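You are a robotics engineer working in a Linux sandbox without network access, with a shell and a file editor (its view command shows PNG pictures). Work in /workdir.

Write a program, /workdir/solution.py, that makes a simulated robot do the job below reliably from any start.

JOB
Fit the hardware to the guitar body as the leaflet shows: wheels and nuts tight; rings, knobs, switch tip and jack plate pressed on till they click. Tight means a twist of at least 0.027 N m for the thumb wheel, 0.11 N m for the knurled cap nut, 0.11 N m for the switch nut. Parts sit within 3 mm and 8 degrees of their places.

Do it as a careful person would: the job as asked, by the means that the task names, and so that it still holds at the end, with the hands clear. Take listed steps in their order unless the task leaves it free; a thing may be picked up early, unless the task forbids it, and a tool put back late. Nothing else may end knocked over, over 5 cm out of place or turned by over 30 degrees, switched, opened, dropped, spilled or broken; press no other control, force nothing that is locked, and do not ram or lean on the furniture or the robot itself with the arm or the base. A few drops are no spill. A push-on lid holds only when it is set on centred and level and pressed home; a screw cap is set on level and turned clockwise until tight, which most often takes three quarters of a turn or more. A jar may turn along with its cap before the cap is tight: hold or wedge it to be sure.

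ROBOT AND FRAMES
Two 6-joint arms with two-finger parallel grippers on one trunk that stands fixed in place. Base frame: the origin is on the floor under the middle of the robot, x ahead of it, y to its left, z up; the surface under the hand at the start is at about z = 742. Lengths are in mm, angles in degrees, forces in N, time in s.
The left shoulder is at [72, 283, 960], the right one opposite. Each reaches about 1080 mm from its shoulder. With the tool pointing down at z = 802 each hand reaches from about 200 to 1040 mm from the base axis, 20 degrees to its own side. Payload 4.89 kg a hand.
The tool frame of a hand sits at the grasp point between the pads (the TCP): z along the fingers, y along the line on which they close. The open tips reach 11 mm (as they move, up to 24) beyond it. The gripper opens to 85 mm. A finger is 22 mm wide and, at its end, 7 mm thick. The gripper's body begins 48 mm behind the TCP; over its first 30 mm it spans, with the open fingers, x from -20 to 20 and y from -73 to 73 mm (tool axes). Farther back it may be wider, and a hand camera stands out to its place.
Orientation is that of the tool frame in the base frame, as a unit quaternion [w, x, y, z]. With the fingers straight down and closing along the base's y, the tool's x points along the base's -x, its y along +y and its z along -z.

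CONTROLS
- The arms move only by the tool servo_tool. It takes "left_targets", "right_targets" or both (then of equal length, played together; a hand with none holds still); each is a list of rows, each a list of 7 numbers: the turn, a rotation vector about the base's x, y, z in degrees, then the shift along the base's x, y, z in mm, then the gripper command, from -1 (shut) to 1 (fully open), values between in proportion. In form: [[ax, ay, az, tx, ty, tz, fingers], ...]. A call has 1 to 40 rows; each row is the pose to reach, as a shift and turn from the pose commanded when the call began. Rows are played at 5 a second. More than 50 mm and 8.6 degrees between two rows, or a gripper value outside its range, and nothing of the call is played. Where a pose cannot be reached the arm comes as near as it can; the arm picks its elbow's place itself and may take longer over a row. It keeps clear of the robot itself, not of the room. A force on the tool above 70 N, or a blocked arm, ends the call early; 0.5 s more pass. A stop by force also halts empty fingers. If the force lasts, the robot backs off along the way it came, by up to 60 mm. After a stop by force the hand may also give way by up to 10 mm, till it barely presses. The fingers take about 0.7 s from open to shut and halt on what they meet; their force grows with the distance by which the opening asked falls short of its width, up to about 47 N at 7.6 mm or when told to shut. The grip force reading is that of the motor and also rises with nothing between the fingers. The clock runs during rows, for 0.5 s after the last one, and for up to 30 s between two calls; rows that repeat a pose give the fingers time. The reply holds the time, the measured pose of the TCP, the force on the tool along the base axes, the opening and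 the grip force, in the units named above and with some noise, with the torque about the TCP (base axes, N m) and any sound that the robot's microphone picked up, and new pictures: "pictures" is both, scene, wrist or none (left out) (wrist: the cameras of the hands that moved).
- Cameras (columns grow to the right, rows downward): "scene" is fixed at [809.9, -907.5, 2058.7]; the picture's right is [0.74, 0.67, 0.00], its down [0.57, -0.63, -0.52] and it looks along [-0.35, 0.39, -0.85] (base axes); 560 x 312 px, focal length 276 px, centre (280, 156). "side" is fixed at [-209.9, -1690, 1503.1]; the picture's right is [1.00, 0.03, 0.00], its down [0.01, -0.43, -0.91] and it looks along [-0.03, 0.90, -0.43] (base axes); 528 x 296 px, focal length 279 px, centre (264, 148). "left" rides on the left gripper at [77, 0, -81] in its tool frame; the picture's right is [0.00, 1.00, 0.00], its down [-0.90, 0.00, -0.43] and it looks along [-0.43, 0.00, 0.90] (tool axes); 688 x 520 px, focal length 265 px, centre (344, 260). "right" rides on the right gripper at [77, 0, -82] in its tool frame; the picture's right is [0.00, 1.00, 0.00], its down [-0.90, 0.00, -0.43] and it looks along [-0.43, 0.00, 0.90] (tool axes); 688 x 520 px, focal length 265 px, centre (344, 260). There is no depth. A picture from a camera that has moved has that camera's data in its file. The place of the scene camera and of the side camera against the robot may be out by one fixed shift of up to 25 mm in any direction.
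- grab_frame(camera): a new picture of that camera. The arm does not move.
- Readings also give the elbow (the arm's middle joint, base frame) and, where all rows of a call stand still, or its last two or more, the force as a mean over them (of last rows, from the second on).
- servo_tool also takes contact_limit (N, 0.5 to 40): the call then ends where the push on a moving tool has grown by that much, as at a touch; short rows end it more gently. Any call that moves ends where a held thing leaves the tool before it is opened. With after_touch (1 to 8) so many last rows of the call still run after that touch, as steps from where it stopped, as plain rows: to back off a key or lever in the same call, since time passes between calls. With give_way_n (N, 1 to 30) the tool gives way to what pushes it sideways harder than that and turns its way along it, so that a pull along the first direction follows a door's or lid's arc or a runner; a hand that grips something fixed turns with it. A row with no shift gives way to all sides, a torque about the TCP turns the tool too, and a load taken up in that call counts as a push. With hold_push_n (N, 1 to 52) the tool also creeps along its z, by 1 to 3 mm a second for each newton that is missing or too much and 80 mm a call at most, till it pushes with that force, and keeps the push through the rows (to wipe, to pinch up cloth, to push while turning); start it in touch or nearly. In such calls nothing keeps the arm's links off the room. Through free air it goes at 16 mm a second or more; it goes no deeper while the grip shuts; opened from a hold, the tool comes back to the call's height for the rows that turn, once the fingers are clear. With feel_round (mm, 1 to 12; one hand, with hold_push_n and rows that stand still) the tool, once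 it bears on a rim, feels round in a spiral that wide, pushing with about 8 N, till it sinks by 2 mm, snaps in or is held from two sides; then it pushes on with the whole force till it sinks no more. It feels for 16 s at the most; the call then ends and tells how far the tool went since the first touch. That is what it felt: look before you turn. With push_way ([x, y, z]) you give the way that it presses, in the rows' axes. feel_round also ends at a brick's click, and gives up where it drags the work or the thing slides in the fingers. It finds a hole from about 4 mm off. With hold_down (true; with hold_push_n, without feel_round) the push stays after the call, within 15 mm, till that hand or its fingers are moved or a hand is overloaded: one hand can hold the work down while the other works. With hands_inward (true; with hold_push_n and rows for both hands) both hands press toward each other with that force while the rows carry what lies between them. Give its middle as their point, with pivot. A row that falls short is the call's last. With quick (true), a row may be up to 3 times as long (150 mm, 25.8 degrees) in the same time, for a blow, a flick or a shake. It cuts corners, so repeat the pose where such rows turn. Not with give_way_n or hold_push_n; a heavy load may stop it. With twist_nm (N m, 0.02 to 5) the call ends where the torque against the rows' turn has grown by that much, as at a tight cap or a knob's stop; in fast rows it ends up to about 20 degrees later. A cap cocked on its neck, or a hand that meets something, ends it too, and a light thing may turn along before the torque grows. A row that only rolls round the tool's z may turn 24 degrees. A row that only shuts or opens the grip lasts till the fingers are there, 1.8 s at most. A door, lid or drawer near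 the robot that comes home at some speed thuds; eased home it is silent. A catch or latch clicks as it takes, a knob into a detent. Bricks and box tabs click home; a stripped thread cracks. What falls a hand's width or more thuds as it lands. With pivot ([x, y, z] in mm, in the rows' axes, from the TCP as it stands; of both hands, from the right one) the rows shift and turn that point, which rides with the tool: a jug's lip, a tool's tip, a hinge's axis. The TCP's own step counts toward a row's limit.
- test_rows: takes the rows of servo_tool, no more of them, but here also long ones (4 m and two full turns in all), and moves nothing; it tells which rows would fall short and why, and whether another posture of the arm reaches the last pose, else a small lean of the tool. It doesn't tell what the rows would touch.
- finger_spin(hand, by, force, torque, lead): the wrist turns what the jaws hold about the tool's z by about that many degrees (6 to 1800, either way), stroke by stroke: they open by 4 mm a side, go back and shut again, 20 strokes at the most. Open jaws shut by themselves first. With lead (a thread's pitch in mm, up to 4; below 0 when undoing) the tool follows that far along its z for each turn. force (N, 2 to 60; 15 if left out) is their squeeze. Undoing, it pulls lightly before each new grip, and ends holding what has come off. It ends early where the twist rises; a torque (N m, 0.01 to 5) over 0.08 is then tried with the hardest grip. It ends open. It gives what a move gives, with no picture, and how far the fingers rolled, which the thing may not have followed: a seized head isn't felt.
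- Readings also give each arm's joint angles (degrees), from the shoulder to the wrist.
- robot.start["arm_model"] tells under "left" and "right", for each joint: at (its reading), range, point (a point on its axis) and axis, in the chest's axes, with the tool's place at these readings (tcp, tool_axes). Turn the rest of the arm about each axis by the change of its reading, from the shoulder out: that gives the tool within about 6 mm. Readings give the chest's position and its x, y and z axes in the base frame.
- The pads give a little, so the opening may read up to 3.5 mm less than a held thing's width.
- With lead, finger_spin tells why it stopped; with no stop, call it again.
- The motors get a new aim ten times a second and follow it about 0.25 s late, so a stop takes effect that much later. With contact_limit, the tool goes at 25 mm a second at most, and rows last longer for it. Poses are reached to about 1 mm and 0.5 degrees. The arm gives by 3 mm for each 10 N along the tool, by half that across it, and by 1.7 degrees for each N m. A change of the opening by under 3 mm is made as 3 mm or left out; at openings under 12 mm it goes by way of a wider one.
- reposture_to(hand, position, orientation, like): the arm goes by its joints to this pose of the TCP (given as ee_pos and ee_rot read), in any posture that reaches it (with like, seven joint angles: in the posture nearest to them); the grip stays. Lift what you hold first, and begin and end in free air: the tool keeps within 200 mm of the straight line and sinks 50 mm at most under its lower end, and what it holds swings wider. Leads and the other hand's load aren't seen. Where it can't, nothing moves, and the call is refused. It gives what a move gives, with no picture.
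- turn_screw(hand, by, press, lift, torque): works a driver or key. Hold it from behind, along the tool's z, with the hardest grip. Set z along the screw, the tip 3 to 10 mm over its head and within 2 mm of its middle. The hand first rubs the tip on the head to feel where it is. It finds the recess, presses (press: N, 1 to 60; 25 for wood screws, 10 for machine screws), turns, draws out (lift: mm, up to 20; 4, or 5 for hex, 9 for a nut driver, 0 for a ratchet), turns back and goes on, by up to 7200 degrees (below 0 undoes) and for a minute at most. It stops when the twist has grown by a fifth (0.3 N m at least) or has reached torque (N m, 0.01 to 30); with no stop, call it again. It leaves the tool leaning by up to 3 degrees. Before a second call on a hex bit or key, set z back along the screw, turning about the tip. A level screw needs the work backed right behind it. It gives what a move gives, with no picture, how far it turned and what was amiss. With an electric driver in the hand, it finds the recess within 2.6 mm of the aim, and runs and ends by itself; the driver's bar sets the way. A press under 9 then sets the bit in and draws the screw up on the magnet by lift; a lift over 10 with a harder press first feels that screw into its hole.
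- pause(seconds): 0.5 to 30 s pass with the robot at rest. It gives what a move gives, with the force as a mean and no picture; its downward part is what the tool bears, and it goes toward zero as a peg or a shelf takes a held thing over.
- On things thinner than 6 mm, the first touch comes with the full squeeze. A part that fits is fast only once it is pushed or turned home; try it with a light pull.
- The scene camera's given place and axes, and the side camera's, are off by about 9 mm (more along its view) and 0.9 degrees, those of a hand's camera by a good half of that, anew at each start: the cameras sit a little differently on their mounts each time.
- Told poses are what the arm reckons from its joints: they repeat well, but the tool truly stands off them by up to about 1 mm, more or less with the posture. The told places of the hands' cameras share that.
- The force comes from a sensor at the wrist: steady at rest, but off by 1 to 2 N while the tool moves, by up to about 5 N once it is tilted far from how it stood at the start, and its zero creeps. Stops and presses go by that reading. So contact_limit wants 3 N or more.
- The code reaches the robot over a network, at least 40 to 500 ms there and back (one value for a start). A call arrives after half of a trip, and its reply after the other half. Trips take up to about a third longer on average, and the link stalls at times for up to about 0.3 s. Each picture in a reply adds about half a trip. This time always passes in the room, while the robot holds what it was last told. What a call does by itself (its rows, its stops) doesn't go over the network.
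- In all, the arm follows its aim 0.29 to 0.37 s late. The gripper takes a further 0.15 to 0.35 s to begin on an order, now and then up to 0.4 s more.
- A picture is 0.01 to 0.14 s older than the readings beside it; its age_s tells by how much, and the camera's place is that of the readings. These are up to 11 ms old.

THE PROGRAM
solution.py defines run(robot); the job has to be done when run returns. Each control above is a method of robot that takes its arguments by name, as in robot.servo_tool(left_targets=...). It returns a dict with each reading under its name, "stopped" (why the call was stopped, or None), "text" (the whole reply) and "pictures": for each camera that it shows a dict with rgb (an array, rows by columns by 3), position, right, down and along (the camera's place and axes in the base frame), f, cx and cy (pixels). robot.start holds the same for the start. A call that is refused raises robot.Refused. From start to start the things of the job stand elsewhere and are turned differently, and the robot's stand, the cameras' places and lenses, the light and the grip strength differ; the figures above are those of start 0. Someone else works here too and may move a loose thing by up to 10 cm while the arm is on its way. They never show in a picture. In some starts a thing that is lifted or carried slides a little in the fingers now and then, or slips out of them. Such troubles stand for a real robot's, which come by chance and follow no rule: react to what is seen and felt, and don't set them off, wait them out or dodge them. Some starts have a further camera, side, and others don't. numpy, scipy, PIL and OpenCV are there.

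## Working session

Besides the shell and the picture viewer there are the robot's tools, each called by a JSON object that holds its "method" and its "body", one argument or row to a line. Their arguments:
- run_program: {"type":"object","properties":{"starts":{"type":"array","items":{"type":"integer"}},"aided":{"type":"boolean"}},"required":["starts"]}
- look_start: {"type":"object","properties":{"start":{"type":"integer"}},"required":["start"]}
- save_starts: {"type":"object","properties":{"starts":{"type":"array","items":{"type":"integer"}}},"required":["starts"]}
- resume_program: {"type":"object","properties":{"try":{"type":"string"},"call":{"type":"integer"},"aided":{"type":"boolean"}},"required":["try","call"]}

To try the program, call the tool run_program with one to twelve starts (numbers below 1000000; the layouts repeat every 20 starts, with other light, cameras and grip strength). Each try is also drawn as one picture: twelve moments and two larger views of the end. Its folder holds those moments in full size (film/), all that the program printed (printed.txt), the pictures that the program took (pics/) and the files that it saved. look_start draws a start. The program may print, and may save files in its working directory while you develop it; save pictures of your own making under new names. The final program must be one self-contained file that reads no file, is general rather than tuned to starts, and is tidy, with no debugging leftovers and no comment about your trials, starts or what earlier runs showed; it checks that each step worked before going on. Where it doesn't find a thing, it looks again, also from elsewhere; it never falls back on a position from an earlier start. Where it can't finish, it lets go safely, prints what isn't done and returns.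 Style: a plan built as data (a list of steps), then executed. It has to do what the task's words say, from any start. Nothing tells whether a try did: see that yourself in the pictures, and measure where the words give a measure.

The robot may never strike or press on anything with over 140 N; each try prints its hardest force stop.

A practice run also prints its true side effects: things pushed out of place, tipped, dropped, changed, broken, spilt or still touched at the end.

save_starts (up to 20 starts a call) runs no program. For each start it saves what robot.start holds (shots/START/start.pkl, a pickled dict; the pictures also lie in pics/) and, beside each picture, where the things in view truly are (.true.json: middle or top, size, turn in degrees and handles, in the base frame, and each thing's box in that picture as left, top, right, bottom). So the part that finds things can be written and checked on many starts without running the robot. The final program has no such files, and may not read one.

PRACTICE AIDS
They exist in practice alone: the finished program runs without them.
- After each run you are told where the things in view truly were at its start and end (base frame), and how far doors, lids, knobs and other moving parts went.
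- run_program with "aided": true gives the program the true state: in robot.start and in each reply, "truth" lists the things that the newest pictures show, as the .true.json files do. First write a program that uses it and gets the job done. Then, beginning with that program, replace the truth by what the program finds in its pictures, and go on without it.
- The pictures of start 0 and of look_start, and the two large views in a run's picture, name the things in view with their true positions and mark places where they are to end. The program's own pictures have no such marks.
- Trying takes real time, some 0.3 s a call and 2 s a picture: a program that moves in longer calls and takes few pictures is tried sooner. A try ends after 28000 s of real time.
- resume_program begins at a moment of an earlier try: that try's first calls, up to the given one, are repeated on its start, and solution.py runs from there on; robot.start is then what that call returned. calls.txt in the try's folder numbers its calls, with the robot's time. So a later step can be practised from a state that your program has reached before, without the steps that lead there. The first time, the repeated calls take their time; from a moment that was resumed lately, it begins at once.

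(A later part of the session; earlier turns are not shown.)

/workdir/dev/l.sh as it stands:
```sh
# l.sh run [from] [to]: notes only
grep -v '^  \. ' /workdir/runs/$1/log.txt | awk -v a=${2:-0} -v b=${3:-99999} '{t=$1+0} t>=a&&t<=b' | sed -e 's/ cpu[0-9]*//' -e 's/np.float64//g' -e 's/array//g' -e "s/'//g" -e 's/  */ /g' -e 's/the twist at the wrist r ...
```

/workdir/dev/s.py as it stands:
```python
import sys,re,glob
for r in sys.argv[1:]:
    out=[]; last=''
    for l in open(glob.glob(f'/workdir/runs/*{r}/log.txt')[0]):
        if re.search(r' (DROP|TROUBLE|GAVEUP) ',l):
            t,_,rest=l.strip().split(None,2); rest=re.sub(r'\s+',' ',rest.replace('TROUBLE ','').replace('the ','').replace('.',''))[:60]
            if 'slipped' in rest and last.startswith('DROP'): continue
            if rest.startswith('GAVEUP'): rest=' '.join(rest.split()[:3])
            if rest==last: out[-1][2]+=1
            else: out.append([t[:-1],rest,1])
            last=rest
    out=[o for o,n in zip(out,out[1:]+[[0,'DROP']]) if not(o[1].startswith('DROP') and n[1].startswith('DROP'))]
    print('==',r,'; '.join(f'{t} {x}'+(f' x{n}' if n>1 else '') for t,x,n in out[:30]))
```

{"method": "run_program", "body": {
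  "starts": [700,701,703,705,706,707,709,710,711,714,717,719],
  "aided": false
}}

```text
start 700: the program ran to its end; ended at 2048 s after 578 calls; force stops 0; side effects: none; picture: runs/020_start700/film.png
truly, at the start (base frame, mm): white pickup middle [871.0, 343.0, 755.0], turned 14.0 degrees; black pickup middle [569.0, 362.0, 769.0], turned -46.0 degrees; wide silver pickup middle [482.0, 201.0, 762.0], turned -6.0 degrees; guitar bridge middle [602.0, 256.0, 768.0], turned 4.0 degrees; tailpiece middle [552.0, 253.0, 769.0], turned 4.0 degrees; switch washer middle [587.0, -412.0, 763.0], turned -86.0 degrees; narrow pickup ring middle [792.0, 328.0, 765.0], turned 4.0 degrees; narrow pickup ring middle [734.0, 325.0, 765.0], turned 4.0 degrees; wide pickup ring middle [668.0, 321.0, 765.0], turned 4.0 degrees; thumb wheel middle [579.0, -287.0, 765.0], turned -86.0 degrees; knurled cap nut middle [641.0, -283.0, 770.0], turned -86.0 degrees; thumb wheel middle [583.0, -350.0, 765.0], turned -86.0 degrees; knurled cap nut middle [645.0, -346.0, 770.0], turned -86.0 degrees; black knob middle [704.0, -279.0, 770.0], turned -86.0 degrees; black knob middle [708.0, -342.0, 770.0], turned -86.0 degrees; cream knob middle [767.0, -275.0, 770.0], turned -86.0 degrees
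truly, at the end (base frame, mm): white pickup middle [687.0, -107.0, 794.0], turned 93.0 degrees; black pickup middle [684.0, -55.0, 794.0], turned -87.0 degrees; wide silver pickup middle [681.0, 3.0, 794.0], turned 93.0 degrees; guitar bridge middle [678.0, 49.0, 809.0], turned 93.0 degrees; tailpiece middle [676.0, 90.0, 806.0], turned 93.0 degrees; switch washer middle [612.0, -123.0, 797.0], turned -57.0 degrees; narrow pickup ring middle [688.0, -107.0, 799.0], turned 93.0 degrees; narrow pickup ring middle [685.0, -55.0, 799.0], turned 93.0 degrees; wide pickup ring middle [681.0, 3.0, 799.0], turned 93.0 degrees; thumb wheel middle [714.0, 51.0, 801.0], turned 151.0 degrees; knurled cap nut middle [716.0, 91.0, 814.0], turned 57.0 degrees; thumb wheel middle [643.0, 46.0, 801.0], turned 119.0 degrees; black knob middle [594.0, 47.0, 808.0], turned -85.0 degrees; black knob middle [596.0, 0.0, 808.0], turned -56.0 degrees; cream knob middle [560.0, 68.0, 808.0], turned -57.0 degrees; cream knob middle [560.0, 21.0, 808.0], turned -56.0 degrees
0 troubles; All parts are fitted.

start 701: the program ran to its end; ended at 2259 s after 651 calls; force stops 0; side effects: none; picture: runs/020_start701/film.png
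truly, at the start (base frame, mm): white pickup middle [858.0, 256.0, 757.0], turned -94.0 degrees; black pickup middle [857.0, 175.0, 749.0], turned 7.0 degrees; wide silver pickup middle [547.0, 279.0, 763.0], turned 167.0 degrees; guitar bridge middle [593.0, 186.0, 762.0], turned -6.0 degrees; tailpiece middle [542.0, 191.0, 762.0], turned -6.0 degrees; switch washer middle [466.0, -486.0, 757.0], turned -96.0 degrees; narrow pickup ring middle [797.0, 228.0, 759.0], turned -6.0 degrees; narrow pickup ring middle [738.0, 234.0, 759.0], turned -6.0 degrees; wide pickup ring middle [671.0, 241.0, 759.0], turned -6.0 degrees; thumb wheel middle [479.0, -358.0, 759.0], turned -96.0 degrees; knurled cap nut middle [543.0, -365.0, 763.0], turned -96.0 degrees; thumb wheel middle [473.0, -422.0, 759.0], turned -96.0 degrees; knurled cap nut middle [537.0, -428.0, 763.0], turned -96.0 degrees; black knob middle [607.0, -371.0, 764.0], turned -96.0 degrees; black knob middle [601.0, -435.0, 764.0], turned -96.0 degrees; cream knob middle [671.0, -378.0, 764.0], turned -96.0 degrees
truly, at the end (base frame, mm): white pickup middle [619.0, -194.0, 788.0], turned -96.0 degrees; black pickup middle [625.0, -141.0, 788.0], turned 85.0 degrees; wide silver pickup middle [630.0, -82.0, 788.0], turned 84.0 degrees; guitar bridge middle [635.0, -35.0, 804.0], turned 84.0 degrees; tailpiece middle [639.0, 6.0, 801.0], turned 85.0 degrees; switch washer middle [540.0, -198.0, 791.0], turned -80.0 degrees; narrow pickup ring middle [619.0, -194.0, 793.0], turned 84.0 degrees; narrow pickup ring middle [625.0, -141.0, 793.0], turned -96.0 degrees; wide pickup ring middle [630.0, -82.0, 793.0], turned -95.0 degrees; thumb wheel middle [671.0, -39.0, 796.0], turned -156.0 degrees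; knurled cap nut middle [679.0, 2.0, 809.0], turned -44.0 degrees; thumb wheel middle [599.0, -32.0, 796.0], turned -157.0 degrees; black knob middle [549.0, -24.0, 803.0], turned -66.0 degrees; black knob middle [544.0, -71.0, 803.0], turned -65.0 degrees; cream knob middle [518.0, 3.0, 803.0], turned -66.0 degrees; cream knob middle [511.0, -44.0, 803.0], turned -35.0 degrees
2 troubles; All parts are fitted.

start 703: the program ran to its end; ended at 3118 s after 977 calls; force stops 0; side effects: none; picture: runs/020_start703/film.png
truly, at the start (base frame, mm): white pickup middle [992.0, 244.0, 748.0], turned -90.0 degrees; black pickup middle [583.0, 227.0, 744.0], turned -134.0 degrees; wide silver pickup middle [824.0, 217.0, 761.0], turned -151.0 degrees; guitar bridge middle [712.0, 266.0, 760.0], turned 4.0 degrees; tailpiece middle [664.0, 263.0, 761.0], turned 4.0 degrees; switch washer middle [700.0, -375.0, 756.0], turned -86.0 degrees; narrow pickup ring middle [894.0, 337.0, 757.0], turned 4.0 degrees; narrow pickup ring middle [838.0, 333.0, 757.0], turned 4.0 degrees; wide pickup ring middle [775.0, 329.0, 757.0], turned 4.0 degrees; thumb wheel middle [692.0, -255.0, 757.0], turned -86.0 degrees; knurled cap nut middle [752.0, -251.0, 762.0], turned -86.0 degrees; thumb wheel middle [696.0, -315.0, 757.0], turned -86.0 degrees; knurled cap nut middle [756.0, -311.0, 762.0], turned -86.0 degrees; black knob middle [812.0, -247.0, 762.0], turned -86.0 degrees; black knob middle [816.0, -307.0, 762.0], turned -86.0 degrees; cream knob middle [872.0, -243.0, 762.0], turned -86.0 degrees
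truly, at the end (base frame, mm): white pickup middle [792.0, -31.0, 785.0], turned 94.0 degrees; black pickup middle [796.0, -81.0, 785.0], turned -86.0 degrees; wide silver pickup middle [788.0, 25.0, 785.0], turned -86.0 degrees; guitar bridge middle [785.0, 69.0, 800.0], turned 94.0 degrees; tailpiece middle [783.0, 108.0, 797.0], turned 94.0 degrees; switch washer middle [723.0, -97.0, 788.0], turned -56.0 degrees; narrow pickup ring middle [795.0, -80.0, 790.0], turned 94.0 degrees; narrow pickup ring middle [792.0, -31.0, 790.0], turned 94.0 degrees; wide pickup ring middle [788.0, 25.0, 790.0], turned 94.0 degrees; thumb wheel middle [820.0, 71.0, 792.0], turned 126.0 degrees; knurled cap nut middle [821.0, 110.0, 804.0], turned 148.0 degrees; thumb wheel middle [751.0, 66.0, 792.0], turned 126.0 degrees; knurled cap nut middle [745.0, 105.0, 804.0], turned 149.0 degrees; black knob middle [704.0, 66.0, 798.0], turned -86.0 degrees; black knob middle [707.0, 21.0, 798.0], turned -55.0 degrees; cream knob middle [671.0, 86.0, 798.0], turned -56.0 degrees
5 troubles; All parts are fitted.

start 705: the program ran to its end; ended at 2070 s after 586 calls; force stops 0; side effects: none; picture: runs/020_start705/film.png
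truly, at the start (base frame, mm): white pickup middle [771.0, -426.0, 762.0], turned -156.0 degrees; black pickup middle [654.0, -345.0, 767.0], turned 102.0 degrees; wide silver pickup middle [543.0, -138.0, 760.0], turned -30.0 degrees; guitar bridge middle [608.0, -246.0, 766.0], turned -38.0 degrees; tailpiece middle [570.0, -216.0, 767.0], turned -38.0 degrees; switch washer middle [167.0, -720.0, 762.0], turned -128.0 degrees; narrow pickup ring middle [793.0, -315.0, 763.0], turned -38.0 degrees; narrow pickup ring middle [748.0, -281.0, 763.0], turned -38.0 degrees; wide pickup ring middle [698.0, -241.0, 763.0], turned -38.0 degrees; thumb wheel middle [242.0, -624.0, 763.0], turned -128.0 degrees; knurled cap nut middle [290.0, -662.0, 768.0], turned -128.0 degrees; thumb wheel middle [204.0, -672.0, 763.0], turned -128.0 degrees; knurled cap nut middle [252.0, -709.0, 768.0], turned -128.0 degrees; black knob middle [338.0, -699.0, 768.0], turned -128.0 degrees; black knob middle [300.0, -747.0, 768.0], turned -128.0 degrees; cream knob middle [348.0, -784.0, 768.0], turned -128.0 degrees
truly, at the end (base frame, mm): white pickup middle [436.0, -562.0, 791.0], turned 53.0 degrees; black pickup middle [466.0, -521.0, 791.0], turned 53.0 degrees; wide silver pickup middle [501.0, -477.0, 791.0], turned -128.0 degrees; guitar bridge middle [528.0, -443.0, 806.0], turned -128.0 degrees; tailpiece middle [552.0, -411.0, 803.0], turned -128.0 degrees; switch washer middle [370.0, -525.0, 794.0], turned -83.0 degrees; narrow pickup ring middle [436.0, -561.0, 796.0], turned -127.0 degrees; narrow pickup ring middle [466.0, -521.0, 796.0], turned -127.0 degrees; wide pickup ring middle [501.0, -477.0, 796.0], turned -128.0 degrees; knurled cap nut middle [582.0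, -434.0, 811.0], turned 148.0 degrees; thumb wheel middle [500.0, -421.0, 799.0], turned -17.0 degrees; knurled cap nut middle [521.0, -388.0, 811.0], turned 174.0 degrees; black knob middle [464.0, -390.0, 805.0], turned -98.0 degrees; black knob middle [437.0, -425.0, 805.0], turned -128.0 degrees; cream knob middle [453.0, -352.0, 805.0], turned -98.0 degrees; cream knob middle [424.0, -387.0, 805.0], turned -68.0 degrees
0 troubles; All parts are fitted.

start 706: the program ran to its end; ended at 2088 s after 641 calls; force stops 0; side effects: none; picture: runs/020_start706/film.png
truly, at the start (base frame, mm): white pickup middle [731.0, 379.0, 762.0], turned -139.0 degrees; black pickup middle [517.0, 165.0, 758.0], turned -12.0 degrees; wide silver pickup middle [590.0, 310.0, 776.0], turned -59.0 degrees; guitar bridge middle [645.0, 227.0, 775.0], turned 6.0 degrees; tailpiece middle [595.0, 222.0, 775.0], turned 6.0 degrees; switch washer middle [655.0, -436.0, 770.0], turned -84.0 degrees; narrow pickup ring middle [830.0, 306.0, 772.0], turned 6.0 degrees; narrow pickup ring middle [773.0, 301.0, 772.0], turned 6.0 degrees; wide pickup ring middle [707.0, 294.0, 772.0], turned 6.0 degrees; thumb wheel middle [642.0, -312.0, 772.0], turned -84.0 degrees; knurled cap nut middle [704.0, -306.0, 776.0], turned -84.0 degrees; thumb wheel middle [648.0, -374.0, 772.0], turned -84.0 degrees; knurled cap nut middle [710.0, -368.0, 776.0], turned -84.0 degrees; black knob middle [766.0, -300.0, 777.0], turned -84.0 degrees; black knob middle [772.0, -362.0, 777.0], turned -84.0 degrees; cream knob middle [828.0, -294.0, 777.0], turned -84.0 degrees
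truly, at the end (base frame, mm): white pickup middle [744.0, -129.0, 801.0], turned -84.0 degrees; black pickup middle [738.0, -77.0, 801.0], turned 96.0 degrees; wide silver pickup middle [733.0, -20.0, 801.0], turned -84.0 degrees; guitar bridge middle [728.0, 25.0, 816.0], turned 96.0 degrees; tailpiece middle [724.0, 65.0, 813.0], turned 96.0 degrees; switch washer middle [670.0, -148.0, 803.0], turned -60.0 degrees; narrow pickup ring middle [744.0, -129.0, 805.0], turned 96.0 degrees; narrow pickup ring middle [738.0, -77.0, 805.0], turned 95.0 degrees; wide pickup ring middle [733.0, -20.0, 805.0], turned 95.0 degrees; thumb wheel middle [763.0, 28.0, 808.0], turned -19.0 degrees; knurled cap nut middle [763.0, 69.0, 820.0], turned 55.0 degrees; thumb wheel middle [693.0, 21.0, 808.0], turned 10.0 degrees; black knob middle [644.0, 19.0, 814.0], turned -52.0 degrees; black knob middle [649.0, -27.0, 814.0], turned -54.0 degrees; cream knob middle [609.0, 38.0, 814.0], turned -54.0 degrees; cream knob middle [612.0, -7.0, 814.0], turned -54.0 degrees
0 troubles; All parts are fitted.

start 707: the program ran to its end; ended at 2136 s after 583 calls; force stops 0; side effects: none; picture: runs/020_start707/film.png
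truly, at the start (base frame, mm): white pickup middle [856.0, -361.0, 766.0], turned -158.0 degrees; black pickup middle [674.0, -55.0, 771.0], turned 39.0 degrees; wide silver pickup middle [773.0, -300.0, 771.0], turned -46.0 degrees; guitar bridge middle [691.0, -166.0, 770.0], turned -39.0 degrees; tailpiece middle [650.0, -134.0, 771.0], turned -39.0 degrees; switch washer middle [218.0, -665.0, 765.0], turned -129.0 degrees; narrow pickup ring middle [886.0, -241.0, 767.0], turned -39.0 degrees; narrow pickup ring middle [839.0, -204.0, 767.0], turned -39.0 degrees; wide pickup ring middle [785.0, -161.0, 767.0], turned -39.0 degrees; thumb wheel middle [299.0, -564.0, 767.0], turned -129.0 degrees; knurled cap nut middle [349.0, -605.0, 772.0], turned -129.0 degrees; thumb wheel middle [258.0, -615.0, 767.0], turned -129.0 degrees; knurled cap nut middle [309.0, -655.0, 772.0], turned -129.0 degrees; black knob middle [400.0, -645.0, 772.0], turned -129.0 degrees; black knob middle [359.0, -695.0, 772.0], turned -129.0 degrees; switch nut middle [269.0, -705.0, 767.0], turned -129.0 degrees
truly, at the end (base frame, mm): white pickup middle [505.0, -500.0, 797.0], turned -129.0 degrees; black pickup middle [538.0, -458.0, 797.0], turned 51.0 degrees; wide silver pickup middle [576.0, -412.0, 797.0], turned -129.0 degrees; guitar bridge middle [605.0, -375.0, 813.0], turned -129.0 degrees; tailpiece middle [631.0, -343.0, 809.0], turned -129.0 degrees; switch washer middle [436.0, -460.0, 800.0], turned -104.0 degrees; narrow pickup ring middle [505.0, -500.0, 802.0], turned -129.0 degrees; narrow pickup ring middle [538.0, -458.0, 802.0], turned -129.0 degrees; wide pickup ring middle [576.0, -412.0, 802.0], turned -129.0 degrees; thumb wheel middle [576.0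, -352.0, 804.0], turned -95.0 degrees; knurled cap nut middle [599.0, -317.0, 817.0], turned -47.0 degrees; black knob middle [539.0, -318.0, 811.0], turned -98.0 degrees; black knob middle [509.0, -355.0, 811.0], turned -99.0 degrees; cream knob middle [527.0, -278.0, 811.0], turned -98.0 degrees; cream knob middle [496.0, -314.0, 811.0], turned -70.0 degrees; switch nut middle [436.0, -460.0, 803.0], turned 12.0 degrees
0 troubles; All parts are fitted.

start 709: the program ran to its end; ended at 2037 s after 614 calls; force stops 0; side effects: none; picture: runs/020_start709/film.png
truly, at the start (base frame, mm): white pickup middle [815.0, 259.0, 765.0], turned 5.0 degrees; black pickup middle [888.0, 337.0, 752.0], turned -55.0 degrees; wide silver pickup middle [717.0, 233.0, 765.0], turned -51.0 degrees; guitar bridge middle [622.0, 288.0, 764.0], turned 5.0 degrees; tailpiece middle [573.0, 284.0, 765.0], turned 5.0 degrees; switch washer middle [623.0, -367.0, 759.0], turned -85.0 degrees; narrow pickup ring middle [806.0, 364.0, 761.0], turned 5.0 degrees; narrow pickup ring middle [750.0, 359.0, 761.0], turned 5.0 degrees; wide pickup ring middle [685.0, 353.0, 761.0], turned 5.0 degrees; thumb wheel middle [612.0, -244.0, 761.0], turned -85.0 degrees; knurled cap nut middle [674.0, -239.0, 766.0], turned -85.0 degrees; thumb wheel middle [618.0, -305.0, 761.0], turned -85.0 degrees; knurled cap nut middle [679.0, -300.0, 766.0], turned -85.0 degrees; black knob middle [735.0, -234.0, 766.0], turned -85.0 degrees; black knob middle [740.0, -295.0, 766.0], turned -85.0 degrees; cream knob middle [796.0, -228.0, 766.0], turned -85.0 degrees
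truly, at the end (base frame, mm): white pickup middle [714.0, -64.0, 790.0], turned 95.0 degrees; black pickup middle [710.0, -14.0, 790.0], turned -85.0 degrees; wide silver pickup middle [705.0, 43.0, 790.0], turned -85.0 degrees; guitar bridge middle [701.0, 87.0, 805.0], turned 95.0 degrees; tailpiece middle [697.0, 127.0, 802.0], turned 95.0 degrees; switch washer middle [641.0, -82.0, 792.0], turned -63.0 degrees; narrow pickup ring middle [714.0, -64.0, 794.0], turned -85.0 degrees; narrow pickup ring middle [710.0, -13.0, 794.0], turned -85.0 degrees; wide pickup ring middle [705.0, 43.0, 794.0], turned -85.0 degrees; thumb wheel middle [736.0, 90.0, 797.0], turned 159.0 degrees; knurled cap nut middle [736.0, 130.0, 809.0], turned -128.0 degrees; thumb wheel middle [666.0, 84.0, 797.0], turned 131.0 degrees; black knob middle [618.0, 83.0, 803.0], turned -85.0 degrees; black knob middle [622.0, 38.0, 803.0], turned -84.0 degrees; cream knob middle [584.0, 103.0, 803.0], turned -55.0 degrees; cream knob middle [586.0, 57.0, 803.0], turned -55.0 degrees
1 troubles; All parts are fitted.

start 710: the program ran to its end; ended at 2249 s after 685 calls; force stops 0; side effects: none; picture: runs/020_start710/film.png
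truly, at the start (base frame, mm): white pickup middle [858.0, 247.0, 750.0], turned -3.0 degrees; black pickup middle [881.0, 301.0, 754.0], turned -65.0 degrees; wide silver pickup middle [544.0, 371.0, 768.0], turned -16.0 degrees; guitar bridge middle [602.0, 269.0, 767.0], turned 0.0 degrees; tailpiece middle [553.0, 269.0, 767.0], turned 0.0 degrees; switch washer middle [550.0, -383.0, 762.0], turned -90.0 degrees; narrow pickup ring middle [792.0, 330.0, 764.0], turned 0.0 degrees; narrow pickup ring middle [735.0, 330.0, 764.0], turned 0.0 degrees; wide pickup ring middle [670.0, 329.0, 764.0], turned 0.0 degrees; thumb wheel middle [550.0, -260.0, 764.0], turned -90.0 degrees; knurled cap nut middle [611.0, -260.0, 768.0], turned -90.0 degrees; thumb wheel middle [550.0, -322.0, 764.0], turned -90.0 degrees; knurled cap nut middle [611.0, -321.0, 768.0], turned -90.0 degrees; black knob middle [672.0, -260.0, 769.0], turned -90.0 degrees; black knob middle [673.0, -321.0, 769.0], turned -90.0 degrees; cream knob middle [734.0, -259.0, 769.0], turned -90.0 degrees
truly, at the end (base frame, mm): white pickup middle [665.0, -89.0, 792.0], turned 90.0 degrees; black pickup middle [665.0, -38.0, 792.0], turned -89.0 degrees; wide silver pickup middle [665.0, 19.0, 792.0], turned -90.0 degrees; guitar bridge middle [665.0, 64.0, 807.0], turned 90.0 degrees; tailpiece middle [665.0, 103.0, 804.0], turned 91.0 degrees; switch washer middle [591.0, -101.0, 795.0], turned -58.0 degrees; narrow pickup ring middle [665.0, -89.0, 797.0], turned -90.0 degrees; narrow pickup ring middle [665.0, -38.0, 797.0], turned -90.0 degrees; wide pickup ring middle [665.0, 19.0, 797.0], turned -90.0 degrees; thumb wheel middle [700.0, 63.0, 800.0], turned -173.0 degrees; knurled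 cap nut middle [703.0, 103.0, 812.0], turned -17.0 degrees; thumb wheel middle [630.0, 63.0, 800.0], turned 157.0 degrees; black knob middle [581.0, 66.0, 806.0], turned -92.0 degrees; black knob middle [582.0, 21.0, 806.0], turned -59.0 degrees; cream knob middle [549.0, 88.0, 806.0], turned -59.0 degrees; cream knob middle [547.0, 43.0, 806.0], turned -89.0 degrees
0 troubles; All parts are fitted.

start 711: the program ran to its end; ended at 2147 s after 660 calls; force stops 0; side effects: none; picture: runs/020_start711/film.png
truly, at the start (base frame, mm): white pickup middle [799.0, 316.0, 752.0], turned -51.0 degrees; black pickup middle [632.0, 113.0, 766.0], turned 73.0 degrees; wide silver pickup middle [840.0, 192.0, 752.0], turned -163.0 degrees; guitar bridge middle [579.0, 179.0, 765.0], turned -2.0 degrees; tailpiece middle [529.0, 181.0, 765.0], turned -2.0 degrees; switch washer middle [494.0, -475.0, 760.0], turned -92.0 degrees; narrow pickup ring middle [772.0, 230.0, 762.0], turned -2.0 degrees; narrow pickup ring middle [715.0, 233.0, 762.0], turned -2.0 degrees; wide pickup ring middle [650.0, 236.0, 762.0], turned -2.0 degrees; thumb wheel middle [499.0, -351.0, 762.0], turned -92.0 degrees; knurled cap nut middle [561.0, -354.0, 766.0], turned -92.0 degrees; thumb wheel middle [497.0, -413.0, 762.0], turned -92.0 degrees; knurled cap nut middle [558.0, -415.0, 766.0], turned -92.0 degrees; black knob middle [623.0, -356.0, 767.0], turned -92.0 degrees; black knob middle [620.0, -418.0, 767.0], turned -92.0 degrees; cream knob middle [685.0, -359.0, 767.0], turned -92.0 degrees
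truly, at the end (base frame, mm): white pickup middle [622.0, -185.0, 790.0], turned -93.0 degrees; black pickup middle [625.0, -134.0, 790.0], turned 87.0 degrees; wide silver pickup middle [627.0, -77.0, 790.0], turned -92.0 degrees; guitar bridge middle [629.0, -32.0, 806.0], turned 87.0 degrees; tailpiece middle [631.0, 8.0, 803.0], turned 87.0 degrees; switch washer middle [546.0, -193.0, 793.0], turned -121.0 degrees; narrow pickup ring middle [622.0, -185.0, 795.0], turned 87.0 degrees; narrow pickup ring middle [625.0, -133.0, 795.0], turned 87.0 degrees; wide pickup ring middle [627.0, -76.0, 795.0], turned 87.0 degrees; thumb wheel middle [665.0, -33.0, 798.0], turned -29.0 degrees; knurled cap nut middle [670.0, 6.0, 810.0], turned 47.0 degrees; thumb wheel middle [594.0, -30.0, 798.0], turned -62.0 degrees; black knob middle [546.0, -25.0, 804.0], turned -92.0 degrees; black knob middle [544.0, -71.0, 804.0], turned -61.0 degrees; cream knob middle [515.0, -1.0, 804.0], turned -63.0 degrees; cream knob middle [511.0, -46.0, 804.0], turned -60.0 degrees
2 troubles; All parts are fitted.

start 714: the program ran to its end; ended at 2407 s after 734 calls; force stops 0; side effects: none; picture: runs/020_start714/film.png
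truly, at the start (base frame, mm): white pickup middle [603.0, 268.0, 767.0], turned 23.0 degrees; black pickup middle [970.0, 213.0, 749.0], turned -55.0 degrees; wide silver pickup middle [757.0, 198.0, 767.0], turned -87.0 degrees; guitar bridge middle [699.0, 279.0, 766.0], turned -4.0 degrees; tailpiece middle [647.0, 282.0, 767.0], turned -4.0 degrees; switch washer middle [590.0, -399.0, 761.0], turned -94.0 degrees; narrow pickup ring middle [902.0, 326.0, 763.0], turned -4.0 degrees; narrow pickup ring middle [843.0, 331.0, 763.0], turned -4.0 degrees; wide pickup ring middle [775.0, 336.0, 763.0], turned -4.0 degrees; thumb wheel middle [600.0, -271.0, 763.0], turned -94.0 degrees; knurled cap nut middle [664.0, -275.0, 768.0], turned -94.0 degrees; thumb wheel middle [595.0, -335.0, 763.0], turned -94.0 degrees; knurled cap nut middle [659.0, -340.0, 768.0], turned -94.0 degrees; black knob middle [728.0, -280.0, 768.0], turned -94.0 degrees; black knob middle [723.0, -344.0, 768.0], turned -94.0 degrees; cream knob middle [792.0, -285.0, 768.0], turned -94.0 degrees
truly, at the end (base frame, mm): white pickup middle [736.0, -101.0, 793.0], turned 86.0 degrees; black pickup middle [740.0, -48.0, 793.0], turned 86.0 degrees; wide silver pickup middle [744.0, 11.0, 793.0], turned -94.0 degrees; guitar bridge middle [747.0, 58.0, 809.0], turned -94.0 degrees; tailpiece middle [750.0, 100.0, 805.0], turned -94.0 degrees; switch washer middle [657.0, -108.0, 796.0], turned -75.0 degrees; narrow pickup ring middle [736.0, -101.0, 798.0], turned -94.0 degrees; narrow pickup ring middle [740.0, -48.0, 798.0], turned -94.0 degrees; wide pickup ring middle [744.0, 11.0, 798.0], turned -94.0 degrees; thumb wheel middle [784.0, 55.0, 801.0], turned 64.0 degrees; knurled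 cap nut middle [791.0, 96.0, 813.0], turned -125.0 degrees; thumb wheel middle [711.0, 60.0, 801.0], turned 94.0 degrees; black knob middle [661.0, 67.0, 807.0], turned -95.0 degrees; black knob middle [657.0, 20.0, 807.0], turned -63.0 degrees; cream knob middle [629.0, 93.0, 807.0], turned -63.0 degrees; cream knob middle [623.0, 46.0, 807.0], turned -63.0 degrees
3 troubles; All parts are fitted.

start 717: the program ran to its end; ended at 2305 s after 690 calls; force stops 0; side effects: none; picture: runs/020_start717/film.png
truly, at the start (base frame, mm): white pickup middle [732.0, 234.0, 768.0], turned -116.0 degrees; black pickup middle [947.0, 266.0, 755.0], turned -116.0 degrees; wide silver pickup middle [808.0, 412.0, 755.0], turned 108.0 degrees; guitar bridge middle [675.0, 279.0, 767.0], turned -6.0 degrees; tailpiece middle [626.0, 284.0, 768.0], turned -6.0 degrees; switch washer middle [555.0, -372.0, 763.0], turned -96.0 degrees; narrow pickup ring middle [872.0, 320.0, 764.0], turned -6.0 degrees; narrow pickup ring middle [815.0, 326.0, 764.0], turned -6.0 degrees; wide pickup ring middle [749.0, 332.0, 764.0], turned -6.0 degrees; thumb wheel middle [567.0, -248.0, 764.0], turned -96.0 degrees; knurled cap nut middle [629.0, -254.0, 769.0], turned -96.0 degrees; thumb wheel middle [561.0, -310.0, 764.0], turned -96.0 degrees; knurled cap nut middle [623.0, -316.0, 769.0], turned -96.0 degrees; black knob middle [691.0, -260.0, 769.0], turned -96.0 degrees; black knob middle [684.0, -322.0, 769.0], turned -96.0 degrees; cream knob middle [752.0, -266.0, 769.0], turned -96.0 degrees
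truly, at the end (base frame, mm): white pickup middle [702.0, -90.0, 793.0], turned -95.0 degrees; black pickup middle [707.0, -38.0, 793.0], turned -95.0 degrees; wide silver pickup middle [712.0, 19.0, 793.0], turned 85.0 degrees; guitar bridge middle [716.0, 64.0, 808.0], turned -95.0 degrees; tailpiece middle [720.0, 104.0, 805.0], turned -95.0 degrees; switch washer middle [626.0, -93.0, 796.0], turned -66.0 degrees; narrow pickup ring middle [702.0, -89.0, 798.0], turned -95.0 degrees; narrow pickup ring middle [707.0, -38.0, 798.0], turned -95.0 degrees; wide pickup ring middle [712.0, 19.0, 798.0], turned -95.0 degrees; thumb wheel middle [751.0, 61.0, 800.0], turned 178.0 degrees; knurled cap nut middle [759.0, 100.0, 813.0], turned 133.0 degrees; thumb wheel middle [681.0, 67.0, 800.0], turned -153.0 degrees; black knob middle [633.0, 74.0, 807.0], turned -95.0 degrees; black knob middle [628.0, 29.0, 807.0], turned -125.0 degrees; cream knob middle [602.0, 100.0, 807.0], turned -97.0 degrees; cream knob middle [596.0, 55.0, 807.0], turned -38.0 degrees
4 troubles; All parts are fitted.

start 719: the program ran to its end; ended at 2380 s after 671 calls; force stops 0; side effects: none; picture: runs/020_start719/film.png
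truly, at the start (base frame, mm): white pickup middle [749.0, 272.0, 758.0], turned -135.0 degrees; black pickup middle [869.0, 347.0, 744.0], turned 156.0 degrees; wide silver pickup middle [486.0, 81.0, 744.0], turned -176.0 degrees; guitar bridge middle [611.0, 333.0, 757.0], turned 0.0 degrees; tailpiece middle [560.0, 333.0, 758.0], turned 0.0 degrees; switch washer middle [554.0, -342.0, 752.0], turned -90.0 degrees; narrow pickup ring middle [807.0, 395.0, 754.0], turned 0.0 degrees; narrow pickup ring middle [749.0, 395.0, 754.0], turned 0.0 degrees; wide pickup ring middle [681.0, 395.0, 754.0], turned 0.0 degrees; thumb wheel middle [554.0, -215.0, 754.0], turned -90.0 degrees; knurled cap nut middle [617.0, -215.0, 759.0], turned -90.0 degrees; thumb wheel middle [554.0, -279.0, 754.0], turned -90.0 degrees; knurled cap nut middle [617.0, -279.0, 759.0], turned -90.0 degrees; black knob middle [681.0, -215.0, 759.0], turned -90.0 degrees; black knob middle [681.0, -279.0, 759.0], turned -90.0 degrees; cream knob middle [745.0, -215.0, 759.0], turned -90.0 degrees
truly, at the end (base frame, mm): white pickup middle [675.0, -39.0, 783.0], turned -90.0 degrees; black pickup middle [675.0, 14.0, 783.0], turned -90.0 degrees; wide silver pickup middle [675.0, 73.0, 783.0], turned -90.0 degrees; guitar bridge middle [675.0, 119.0, 799.0], turned -90.0 degrees; tailpiece middle [675.0, 160.0, 796.0], turned -90.0 degrees; switch washer middle [597.0, -50.0, 786.0], turned -58.0 degrees; narrow pickup ring middle [675.0, -39.0, 788.0], turned -90.0 degrees; narrow pickup ring middle [675.0, 14.0, 788.0], turned -90.0 degrees; wide pickup ring middle [675.0, 73.0, 788.0], turned -90.0 degrees; thumb wheel middle [711.0, 119.0, 791.0], turned -10.0 degrees; knurled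 cap nut middle [715.0, 160.0, 804.0], turned 149.0 degrees; thumb wheel middle [639.0, 119.0, 791.0], turned 30.0 degrees; black knob middle [589.0, 122.0, 797.0], turned -90.0 degrees; black knob middle [589.0, 75.0, 797.0], turned -60.0 degrees; cream knob middle [556.0, 145.0, 797.0], turned -94.0 degrees; cream knob middle [554.0, 98.0, 797.0], turned -60.0 degrees
2 troubles; All parts are fitted.
```

```bash
cd /workdir; python3 dev/s.py runs/020_start7* 2>&1 | cut -c1-200 | head -60; sh dev/l.sh 020_start703 0 330 230 | grep -vE "coarse|calibrated"
```

```text
Traceback (most recent call last):
  File "/workdir/dev/s.py", line 4, in <module>
    for l in open(glob.glob(f'/workdir/runs/*{r}/log.txt')[0]):
                  ~~~~~~~~~~~~~~~~~~~~~~~~~~~~~~~~~~~~~~~~^^^
IndexError: list index out of range
 0.01 0.02 0. ] [0.78 0.79 0.77 0.71 0.76 0.75 0.76 0.77 0.78 0.74 0.7 0.72 0.74 0.76]
99s leads [((0.67), silver pickup, ([ 47., 231., 12.])), ((0.59), silver pickup, ([ 47., 232., 15.])), ((0.44), silver pickup, ([94., 28., 52.])), ((0.36), silver pickup, ([ 45., 230., 17.])), ((0.7), black pickup, ([-192., 258., 
124s examine black pickup [v022, v023, v024] 0.85 d [0. 0. 0.] lean 90.0
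124s others [((0.32), silver pickup, 180), ((0.2), silver pickup, 0), ((0.26), silver pickup, 90), ((0.23), silver pickup, 180), ((0.18), silver pickup, 90), ((0.17), silver pickup, 90), ((0.17), silver pickup, 0), ((0.13), silver
144s examine silver pickup [v025, v026, v027] 0.71 d [0. 0. 0.] lean 0.0
144s others [((0.71), silver pickup, 0), ((0.49), silver pickup, 180), ((0.2), silver pickup, 0), ((0.18), silver pickup, 90), ((0.11), silver pickup, 90), ((0.11), silver pickup, 90), ((0.48), silver pickup, 180), ((0.48), silver
163s examine white pickup [v028, v029, v030] 0.18 d [0. 0. 0.] lean 173.7
163s others [((-0.13), white pickup, 170), ((0.09), white pickup, 180), ((0.18), white pickup, 174), ((0.17), white pickup, 180), ((-0.24), white pickup, 90), ((-0.51), white pickup, 90), ((-0.26), white pickup, 11), ((-0.38), whi
184s examine white pickup [v031, v032, v033] 0.50 d [0. 0. 0.] lean 180.0
184s others [((0.5), white pickup, 180), ((0.44), white pickup, 162), ((0.28), white pickup, 164), ((0.28), white pickup, 161), ((0.01), white pickup, 90), ((-0.04), white pickup, 90), ((0.06), white pickup, 0), ((0.05), white pic
194s inspect jack plate [v034, v035] 0.12 d [0.34 0.44 1.82] lean 0.0
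208s leads [((0.74), jack plate, ([ -17., -422., -4.])), ((0.72), jack plate, ([ -18., -422., -4.])), ((0.44), jack plate, ([ -19., -422., 6.])), ((0.44), jack plate, ([ -17., -421., 2.]))]
228s examine jack plate [v041, v042, v043] 0.70 d [0. 0. 0.] lean 0.0
228s others [((0.7), jack plate, 0), ((0.68), jack plate, 0), ((0.39), jack plate, 180), ((0.39), jack plate, 180)]
228s STEP tailpiece
241s inspect tailpiece [v044, v045] 0.73 d [-0.72 0.11 0.36] lean 0.0
249s took tailpiece 16.9 16.685 1.401 True [0.1 0.04 0.03] bite 5.191 lean 0 off 0
256s body [ 0.11 0.14 -0.08 0. 0.02 -0.02] 0.685
256s hold tailpiece [v046] 0.58 d [ 0.53 0.04 -0.53] lean 0.3 [-0.54 0.53 0.07] 0.4
258s over [0.12 0.13 0.17]
261s down 4.634 18 3.5 2.5
273s body [-0.06 0.16 0.24 0.01 0.02 0.05] 0.707
273s inspect tailpiece [v047, v048] 0.69 d [ 0.21 0.02 -0.58] lean 0.0
273s misfit tailpiece True 0.208 0.352 0.102
273s STEP thumb wheel
286s inspect thumb wheel [v049, v050] 0.61 d [-0.15 -0.15 0.26] lean 0.0
294s took thumb wheel 15.6 14.923 0.007 True [-0.11 0.06 0.24] bite 4.357 lean 0 off 0
307s body [-0.05 -0.26 -0.3 0.01 -0.02 0.02] 0.747
307s hold thumb wheel [v051] 0.87 d [-0.01 0.22 0.34] lean 1.1 [-0.17 -0.34 -1.23] 0.7
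309s over [-0.13 -0.13 -0.23]
312s down 5.066 16.6 5 1.2
317s body [ 0.07 -0.2 0.21 0.01 -0.01 0.02] 0.746
```

```bash
cd /workdir && cat dev/s.py; cat dev/v.py; python3 dev/s.py 700 701 703 705 706 707 709 710 711 714 717 719 2>&1 | cut -c1-200 | head -60; sh dev/l.sh 020_start703 900 2400 200 | grep -E "pickup" | grep -v others
```

```text
import sys,re,glob
for r in sys.argv[1:]:
    out=[]; last=''
    for l in open(glob.glob(f'/workdir/runs/*{r}/log.txt')[0]):
        if re.search(r' (DROP|TROUBLE|GAVEUP) ',l):
            t,_,rest=l.strip().split(None,2); rest=re.sub(r'\s+',' ',rest.replace('TROUBLE ','').replace('the ','').replace('.',''))[:60]
            if 'slipped' in rest and last.startswith('DROP'): continue
            if rest.startswith('GAVEUP'): rest=' '.join(rest.split()[:3])
            if rest==last: out[-1][2]+=1
            else: out.append([t[:-1],rest,1])
            last=rest
    out=[o for o,n in zip(out,out[1:]+[[0,'DROP']]) if not(o[1].startswith('DROP') and n[1].startswith('DROP'))]
    print('==',r,'; '.join(f'{t} {x}'+(f' x{n}' if n>1 else '') for t,x,n in out[:30]))
# v.py run idx... : overlay of the fits that used these views (tiles); with 'f' prefix the full picture
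import lib; from lib import *
def fits(run):
    if not glob.glob(f'/workdir/runs/{run}/fits.pkl'): return []
    f=open(f'/workdir/runs/{run}/fits.pkl','rb'); out=[]
    while True:
        try: out.append(pickle.load(f))
        except EOFError: return out
if __name__=='__main__':
  ims=[]; full=[]
  for a in sys.argv[1:]:
    if '_' in a: run=a; FS=fits(run); continue
    n=f"v{int(a.strip('fn')):03d}"; v=load(f'/workdir/runs/{run}/{n}.pkl')
    if a[0]=='f': full.append(label(v.rgb[:420],n)); continue
    for kind,i,s,score,before,after,names,*_ in FS:
        if n in names: ims.append(label(tile(v,after,Shape(PLAN[i].kind,s),230,2.2 if Shape(PLAN[i].kind,s).radius<20 else 1.4,a[0]!='n'),f'{n} {kind} {score:.2f}'))
  sheet(full,2) if full else sheet(ims,5)
== 700 
== 701 1084 silver pickup slipped out of hand; 1389 narrow ring slipped out of hand
== 703 1652 black pickup does not sit on its place; 1717 no hand can get at black pickup x3; 1920 hand did not get hold of black pickup
== 705 
== 706 
== 707 
== 709 1494 switch nut slipped out of hand
== 710 
== 711 209 tailpiece slipped out of hand; 1307 wide ring slipped out of hand
== 714 1155 no hand can get at black pickup x3
== 717 229 tailpiece slipped out of hand; 661 cap nut slipped out of hand; 1235 silver pickup slipped out of hand; 2089 cream knob slipped out of hand
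== 719 1332 white pickup slipped out of hand; 1447 wide ring slipped out of hand
1166s STEP silver pickup
1180s inspect silver pickup [v080, v081] 0.61 d [ 0.43 -0.23 -0.91] lean 0.0
1188s took silver pickup 35.1 35.224 0.927 True [ 0.38 -0.37 0.05] bite 6.952 lean 0 off 0
1196s hold silver pickup [v082] 0.73 d [ 0.4 0.03 -0.31] lean 0.3 [-0.43 0.31 0.1 ] 0.4
1213s inspect silver pickup [v083, v084] 0.54 d [ 0.32 -0.05 -0.92] lean 0.0
1213s misfit silver pickup True 0.326 0.009 0.076
1213s STEP black pickup
1229s inspect black pickup [v085, v086] 0.78 d [ 0.2 -0.16 -0.72] lean 90.0
1242s took black pickup 64.7 64.886 57.84 False [-0.05 -0.02 -0.27] bite 6.341 lean 30 off 0
1262s STEP black pickup
1280s leads [((0.71), black pickup, ([-100., 378., 10.])), ((0.61), black pickup, ([-100., 378., 13.])), ((0.43), black pickup, ([-102., 381., 10.])), ((0.42), black pickup, ([-102., 375., 11.]))]
1299s examine black pickup [v090, v091, v092] 0.85 d [0. 0. 0.] lean 0.0
1312s inspect black pickup [v093, v094] 0.75 d [ 0.2 0.1 -0.55] lean 0.0
1321s took black pickup 16.9 16.685 0.034 True [-0.14 0.13 0.23] bite 6.952 lean 0 off 0
1330s hold black pickup [v095] 0.69 d [ 1.01 0.07 -1.68] lean 0.4 [-1.09 1.68 0.36] 0.8
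1347s inspect black pickup [v096, v097] 0.72 d [-0.03 -0.37 -1.06] lean 0.0
1347s misfit black pickup True 0.375 -0.136 0.368
1347s STEP white pickup
1365s inspect white pickup [v098, v099] 0.40 d [-0.9 0.73 1.96] lean 180.0
1378s took white pickup 64.7 64.886 137.981 False [-0.08 -0.21 0.01] bite 3.521 lean 0 off 0
1416s STEP white pickup
1434s leads [((0.58), white pickup, ([-100., -194., 10.])), ((0.52), white pickup, ([-100., -191., 8.])), ((0.44), white pickup, ([ -17., -119., 42.])), ((0.43), white pickup, ([-100., -197., 8.]))]
1454s examine white pickup [v103, v104, v105] 0.67 d [0. 0. 0.] lean 90.0
1470s inspect white pickup [v106, v107] 0.60 d [-0.08 0.2 -0.42] lean 90.0
1482s took white pickup 64.7 64.886 58.911 False [-0.07 -0.18 -0.56] bite 6.341 lean 30 off 0
1503s STEP white pickup
1522s leads [((0.77), white pickup, ([-100., -181., 14.])), ((0.48), white pickup, ([-101., -181., 12.])), ((0.45), white pickup, ([ -19., -122., 45.])), ((0.39), white pickup, ([ -14., -121., 39.]))]
1542s examine white pickup [v111, v112, v113] 0.57 d [0. 0. 0.] lean 0.0
1553s inspect white pickup [v114, v115] 0.58 d [ 0.02 -0.01 -0.23] lean 0.0
1561s took white pickup 16.9 16.685 0.813 True [0.01 0.24 0.47] bite 6.952 lean 0 off 0
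1568s hold white pickup [v116] 0.60 d [ 1.18 0.09 -2.03] lean 0.9 [-1.33 2.02 0.6 ] 1.1
1585s inspect white pickup [v117, v118] 0.48 d [ 0.21 -0.08 -0.12] lean 0.0
1585s misfit white pickup True 0.225 0.806 0.085
1652s inspect silver pickup [v123, v124] 0.57 d [ 0.12 -0.53 -0.37] lean 0.0
1652s misfit silver pickup True 0.542 0.558 0.119
1652s inspect black pickup [v123, v124] 0.00 d [-1.15 3.23 -0.39] lean 0.0
1652s misfit black pickup False
1652s TROUBLE the black pickup does not sit on its place
1652s STEP black pickup
1667s inspect black pickup [v125, v126] 0.28 d [-0.38 0.18 -7.87] lean 0.0
1667s inspect black pickup [v125, v126] 0.14 d [-1.69 0.72 -6.03] lean 0.0
1667s inspect black pickup [v125, v126] 0.14 d [-1.69 0.72 -6.03] lean 0.0
1682s leads [((0.54), black pickup, ([ -1., -15., 42.])), ((0.48), black pickup, ([ -1., -17., 45.])), ((0.41), black pickup, ([ 0., -17., 30.])), ((0.4), black pickup, ([ -2., -13., 41.]))]
1702s examine black pickup [v130, v131, v132] 0.49 d [0. 0. 0.] lean 180.0
1717s inspect black pickup [v133, v134] 0.47 d [-0.34 0.43 0.32] lean 180.0
1717s TROUBLE no hand can get at the black pickup
1717s STEP black pickup
1727s inspect black pickup [v135, v136] 0.28 d [-0.48 0.03 -7.61] lean 0.0
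1727s inspect black pickup [v135, v136] 0.14 d [-2.46 0.82 -4.72] lean 0.0
1727s inspect black pickup [v135, v136] 0.14 d [-2.46 0.82 -4.72] lean 0.0
1742s leads [((0.55), black pickup, ([ -1., -15., 41.])), ((0.45), black pickup, ([ -1., -16., 50.])), ((0.44), black pickup, ([ 1., -14., 34.])), ((0.42), black pickup, ([-1., -8., 43.]))]
1762s examine black pickup [v140, v141, v142] 0.43 d [0. 0. 0.] lean 180.0
1776s inspect black pickup [v143, v144] 0.36 d [-0.34 0.17 -1.61] lean 180.0
1776s TROUBLE no hand can get at the black pickup
1776s STEP black pickup
1786s inspect black pickup [v145, v146] 0.30 d [-0.56 -0.05 -7.66] lean 0.0
1786s inspect black pickup [v145, v146] 0.14 d [-2.61 1. -3.4 ] lean 0.0
1786s inspect black pickup [v145, v146] 0.14 d [-2.61 1. -3.4 ] lean 0.0
1802s leads [((0.54), black pickup, ([ -2., -14., 30.])), ((0.52), black pickup, ([ -1., -15., 41.])), ((0.51), black pickup, ([ 0., -16., 46.])), ((0.41), black pickup, ([-1., -8., 44.]))]
1822s examine black pickup [v150, v151, v152] 0.34 d [0. 0. 0.] lean 158.1
1840s examine black pickup [v153, v154, v155] 0.49 d [0. 0. 0.] lean 180.0
1855s inspect black pickup [v156, v157] 0.44 d [-0.22 0.41 0.4 ] lean 180.0
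1855s TROUBLE no hand can get at the black pickup
1855s STEP black pickup
1865s inspect black pickup [v158, v159] 0.29 d [-0.48 -0.1 -7.75] lean 0.0
1865s inspect black pickup [v158, v159] 0.14 d [-2.33 0.84 -4.36] lean 0.0
1865s inspect black pickup [v158, v159] 0.14 d [-2.33 0.84 -4.36] lean 0.0
1880s leads [((0.52), black pickup, ([ -1., -14., 43.])), ((0.5), black pickup, ([ -0., -16., 48.])), ((0.41), black pickup, ([ -1., -13., 33.])), ((0.38), black pickup, ([ -1., -12., 42.]))]
1900s examine black pickup [v163, v164, v165] 0.35 d [0. 0. 0.] lean 0.0
1912s inspect black pickup [v166, v167] 0.51 d [-0.48 -0.29 1.05] lean 0.0
1920s took black pickup 0.0 16.685 0.243 True [ 0.37 0.14 -0.09] bite 6.952 lean 0 off 0
1920s TROUBLE the hand did not get hold of the black pickup
1924s STEP black pickup
1931s inspect black pickup [v168, v169] 0.29 d [-0.62 0.03 -7.62] lean 0.0
1931s inspect black pickup [v168, v169] 0.13 d [-2.5 0.77 -4.83] lean 0.0
1931s inspect black pickup [v168, v169] 0.13 d [-2.5 0.77 -4.83] lean 0.0
1946s leads [((0.52), black pickup, ([ -0., -14., 39.])), ((0.49), black pickup, ([ -1., -16., 47.])), ((0.41), black pickup, ([ -0., -12., 41.])), ((0.39), black pickup, ([-0., -8., 44.]))]
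1966s examine black pickup [v173, v174, v175] 0.20 d [0. 0. 0.] lean 180.0
1984s leads [((0.42), black pickup, ([110., -36., 37.])), ((0.41), black pickup, ([-118., -56., 47.])), ((0.41), black pickup, ([ 94., -23., 53.])), ((0.4), black pickup, ([-196., -18., -1.]))]
2006s examine black pickup [v181, v182, v183] 0.30 d [0. 0. 0.] lean 180.0
2024s examine black pickup [v184, v185, v186] 0.27 d [0. 0. 0.] lean 168.5
2043s examine black pickup [v187, v188, v189] 0.13 d [0. 0. 0.] lean 8.4
2062s examine black pickup [v190, v191, v192] 0.24 d [0. 0. 0.] lean 180.0
2085s leads [((0.51), black pickup, ([102., 21., 54.])), ((0.47), black pickup, ([165., 115., 3.])), ((0.45), black pickup, ([117., 13., 39.])), ((0.43), black pickup, ([102., 22., 50.]))]
2101s examine black pickup [v198, v199, v200] 0.05 d [0. 0. 0.] lean 170.5
2119s examine black pickup [v201, v202, v203] 0.40 d [0. 0. 0.] lean 172.9
2138s examine black pickup [v204, v205, v206] 0.20 d [0. 0. 0.] lean 180.0
2159s leads [((0.52), black pickup, ([-211., -403., -0.])), ((0.5), black pickup, ([-212., -426., -1.])), ((0.5), black pickup, ([-212., -412., -2.])), ((0.47), black pickup, ([-195., -227., -1.]))]
2177s examine black pickup [v212, v213, v214] 0.19 d [0. 0. 0.] lean 180.0
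2196s examine black pickup [v215, v216, v217] 0.23 d [0. 0. 0.] lean 180.0
2215s examine black pickup [v218, v219, v220] 0.30 d [0. 0. 0.] lean 167.0
2236s leads [((0.52), black pickup, ([217., 248., 1.])), ((0.48), black pickup, ([163., 171., 13.])), ((0.47), black pickup, ([164., 251., 12.])), ((0.42), black pickup, ([218., 247., 3.]))]
2252s examine black pickup [v226, v227, v228] 0.56 d [0. 0. 0.] lean 0.0
2263s inspect black pickup [v229, v230] 0.59 d [-0.24 0.23 0.47] lean 0.0
2273s took black pickup 66.8 64.886 70.821 False [-0.24 0.01 0.46] bite 7.853 lean 19 off 0
2294s STEP black pickup
2306s inspect black pickup [v231, v232] 0.47 d [ 0.97 0.18 -7.84] lean 0.0
2314s took black pickup 16.9 16.685 0.028 True [0.25 0.4 0.17] bite 6.952 lean 0 off 0
2322s hold black pickup [v233] 0.83 d [ 0.89 0.06 -1.27] lean 0.8 [-0.71 1.27 -0.87] 0.3
2339s inspect black pickup [v234, v235] 0.43 d [ 0.12 -0.09 -0.3 ] lean 0.0
2339s misfit black pickup True 0.152 0.63 0.197
2391s inspect silver pickup [v239, v240] 0.71 d [ 0.55 0.46 -1.13] lean 0.0
2391s misfit silver pickup True 0.724 -0.206 0.112
2391s inspect black pickup [v239, v240] 0.37 d [ 0.01 -0.13 -0.87] lean 0.0
2391s misfit black pickup True 0.129 0.053 0.118
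2391s inspect white pickup [v239, v240] 0.45 d [ 0.51 -0.82 -1.31] lean 0.0
2391s misfit white pickup True 0.971 -0.378 0.836
```

```bash
cd /workdir/dev && python3 v.py 020_start703 n23 n32 n91 n96 n98 n104 n112 n117 n118 n123 n131 n227 n230 n232 n234 && cp /tmp/a.png /tmp/b.png && python3 v.py 020_start703 f97 f118 f124 f240
```

```text
(no output)
```

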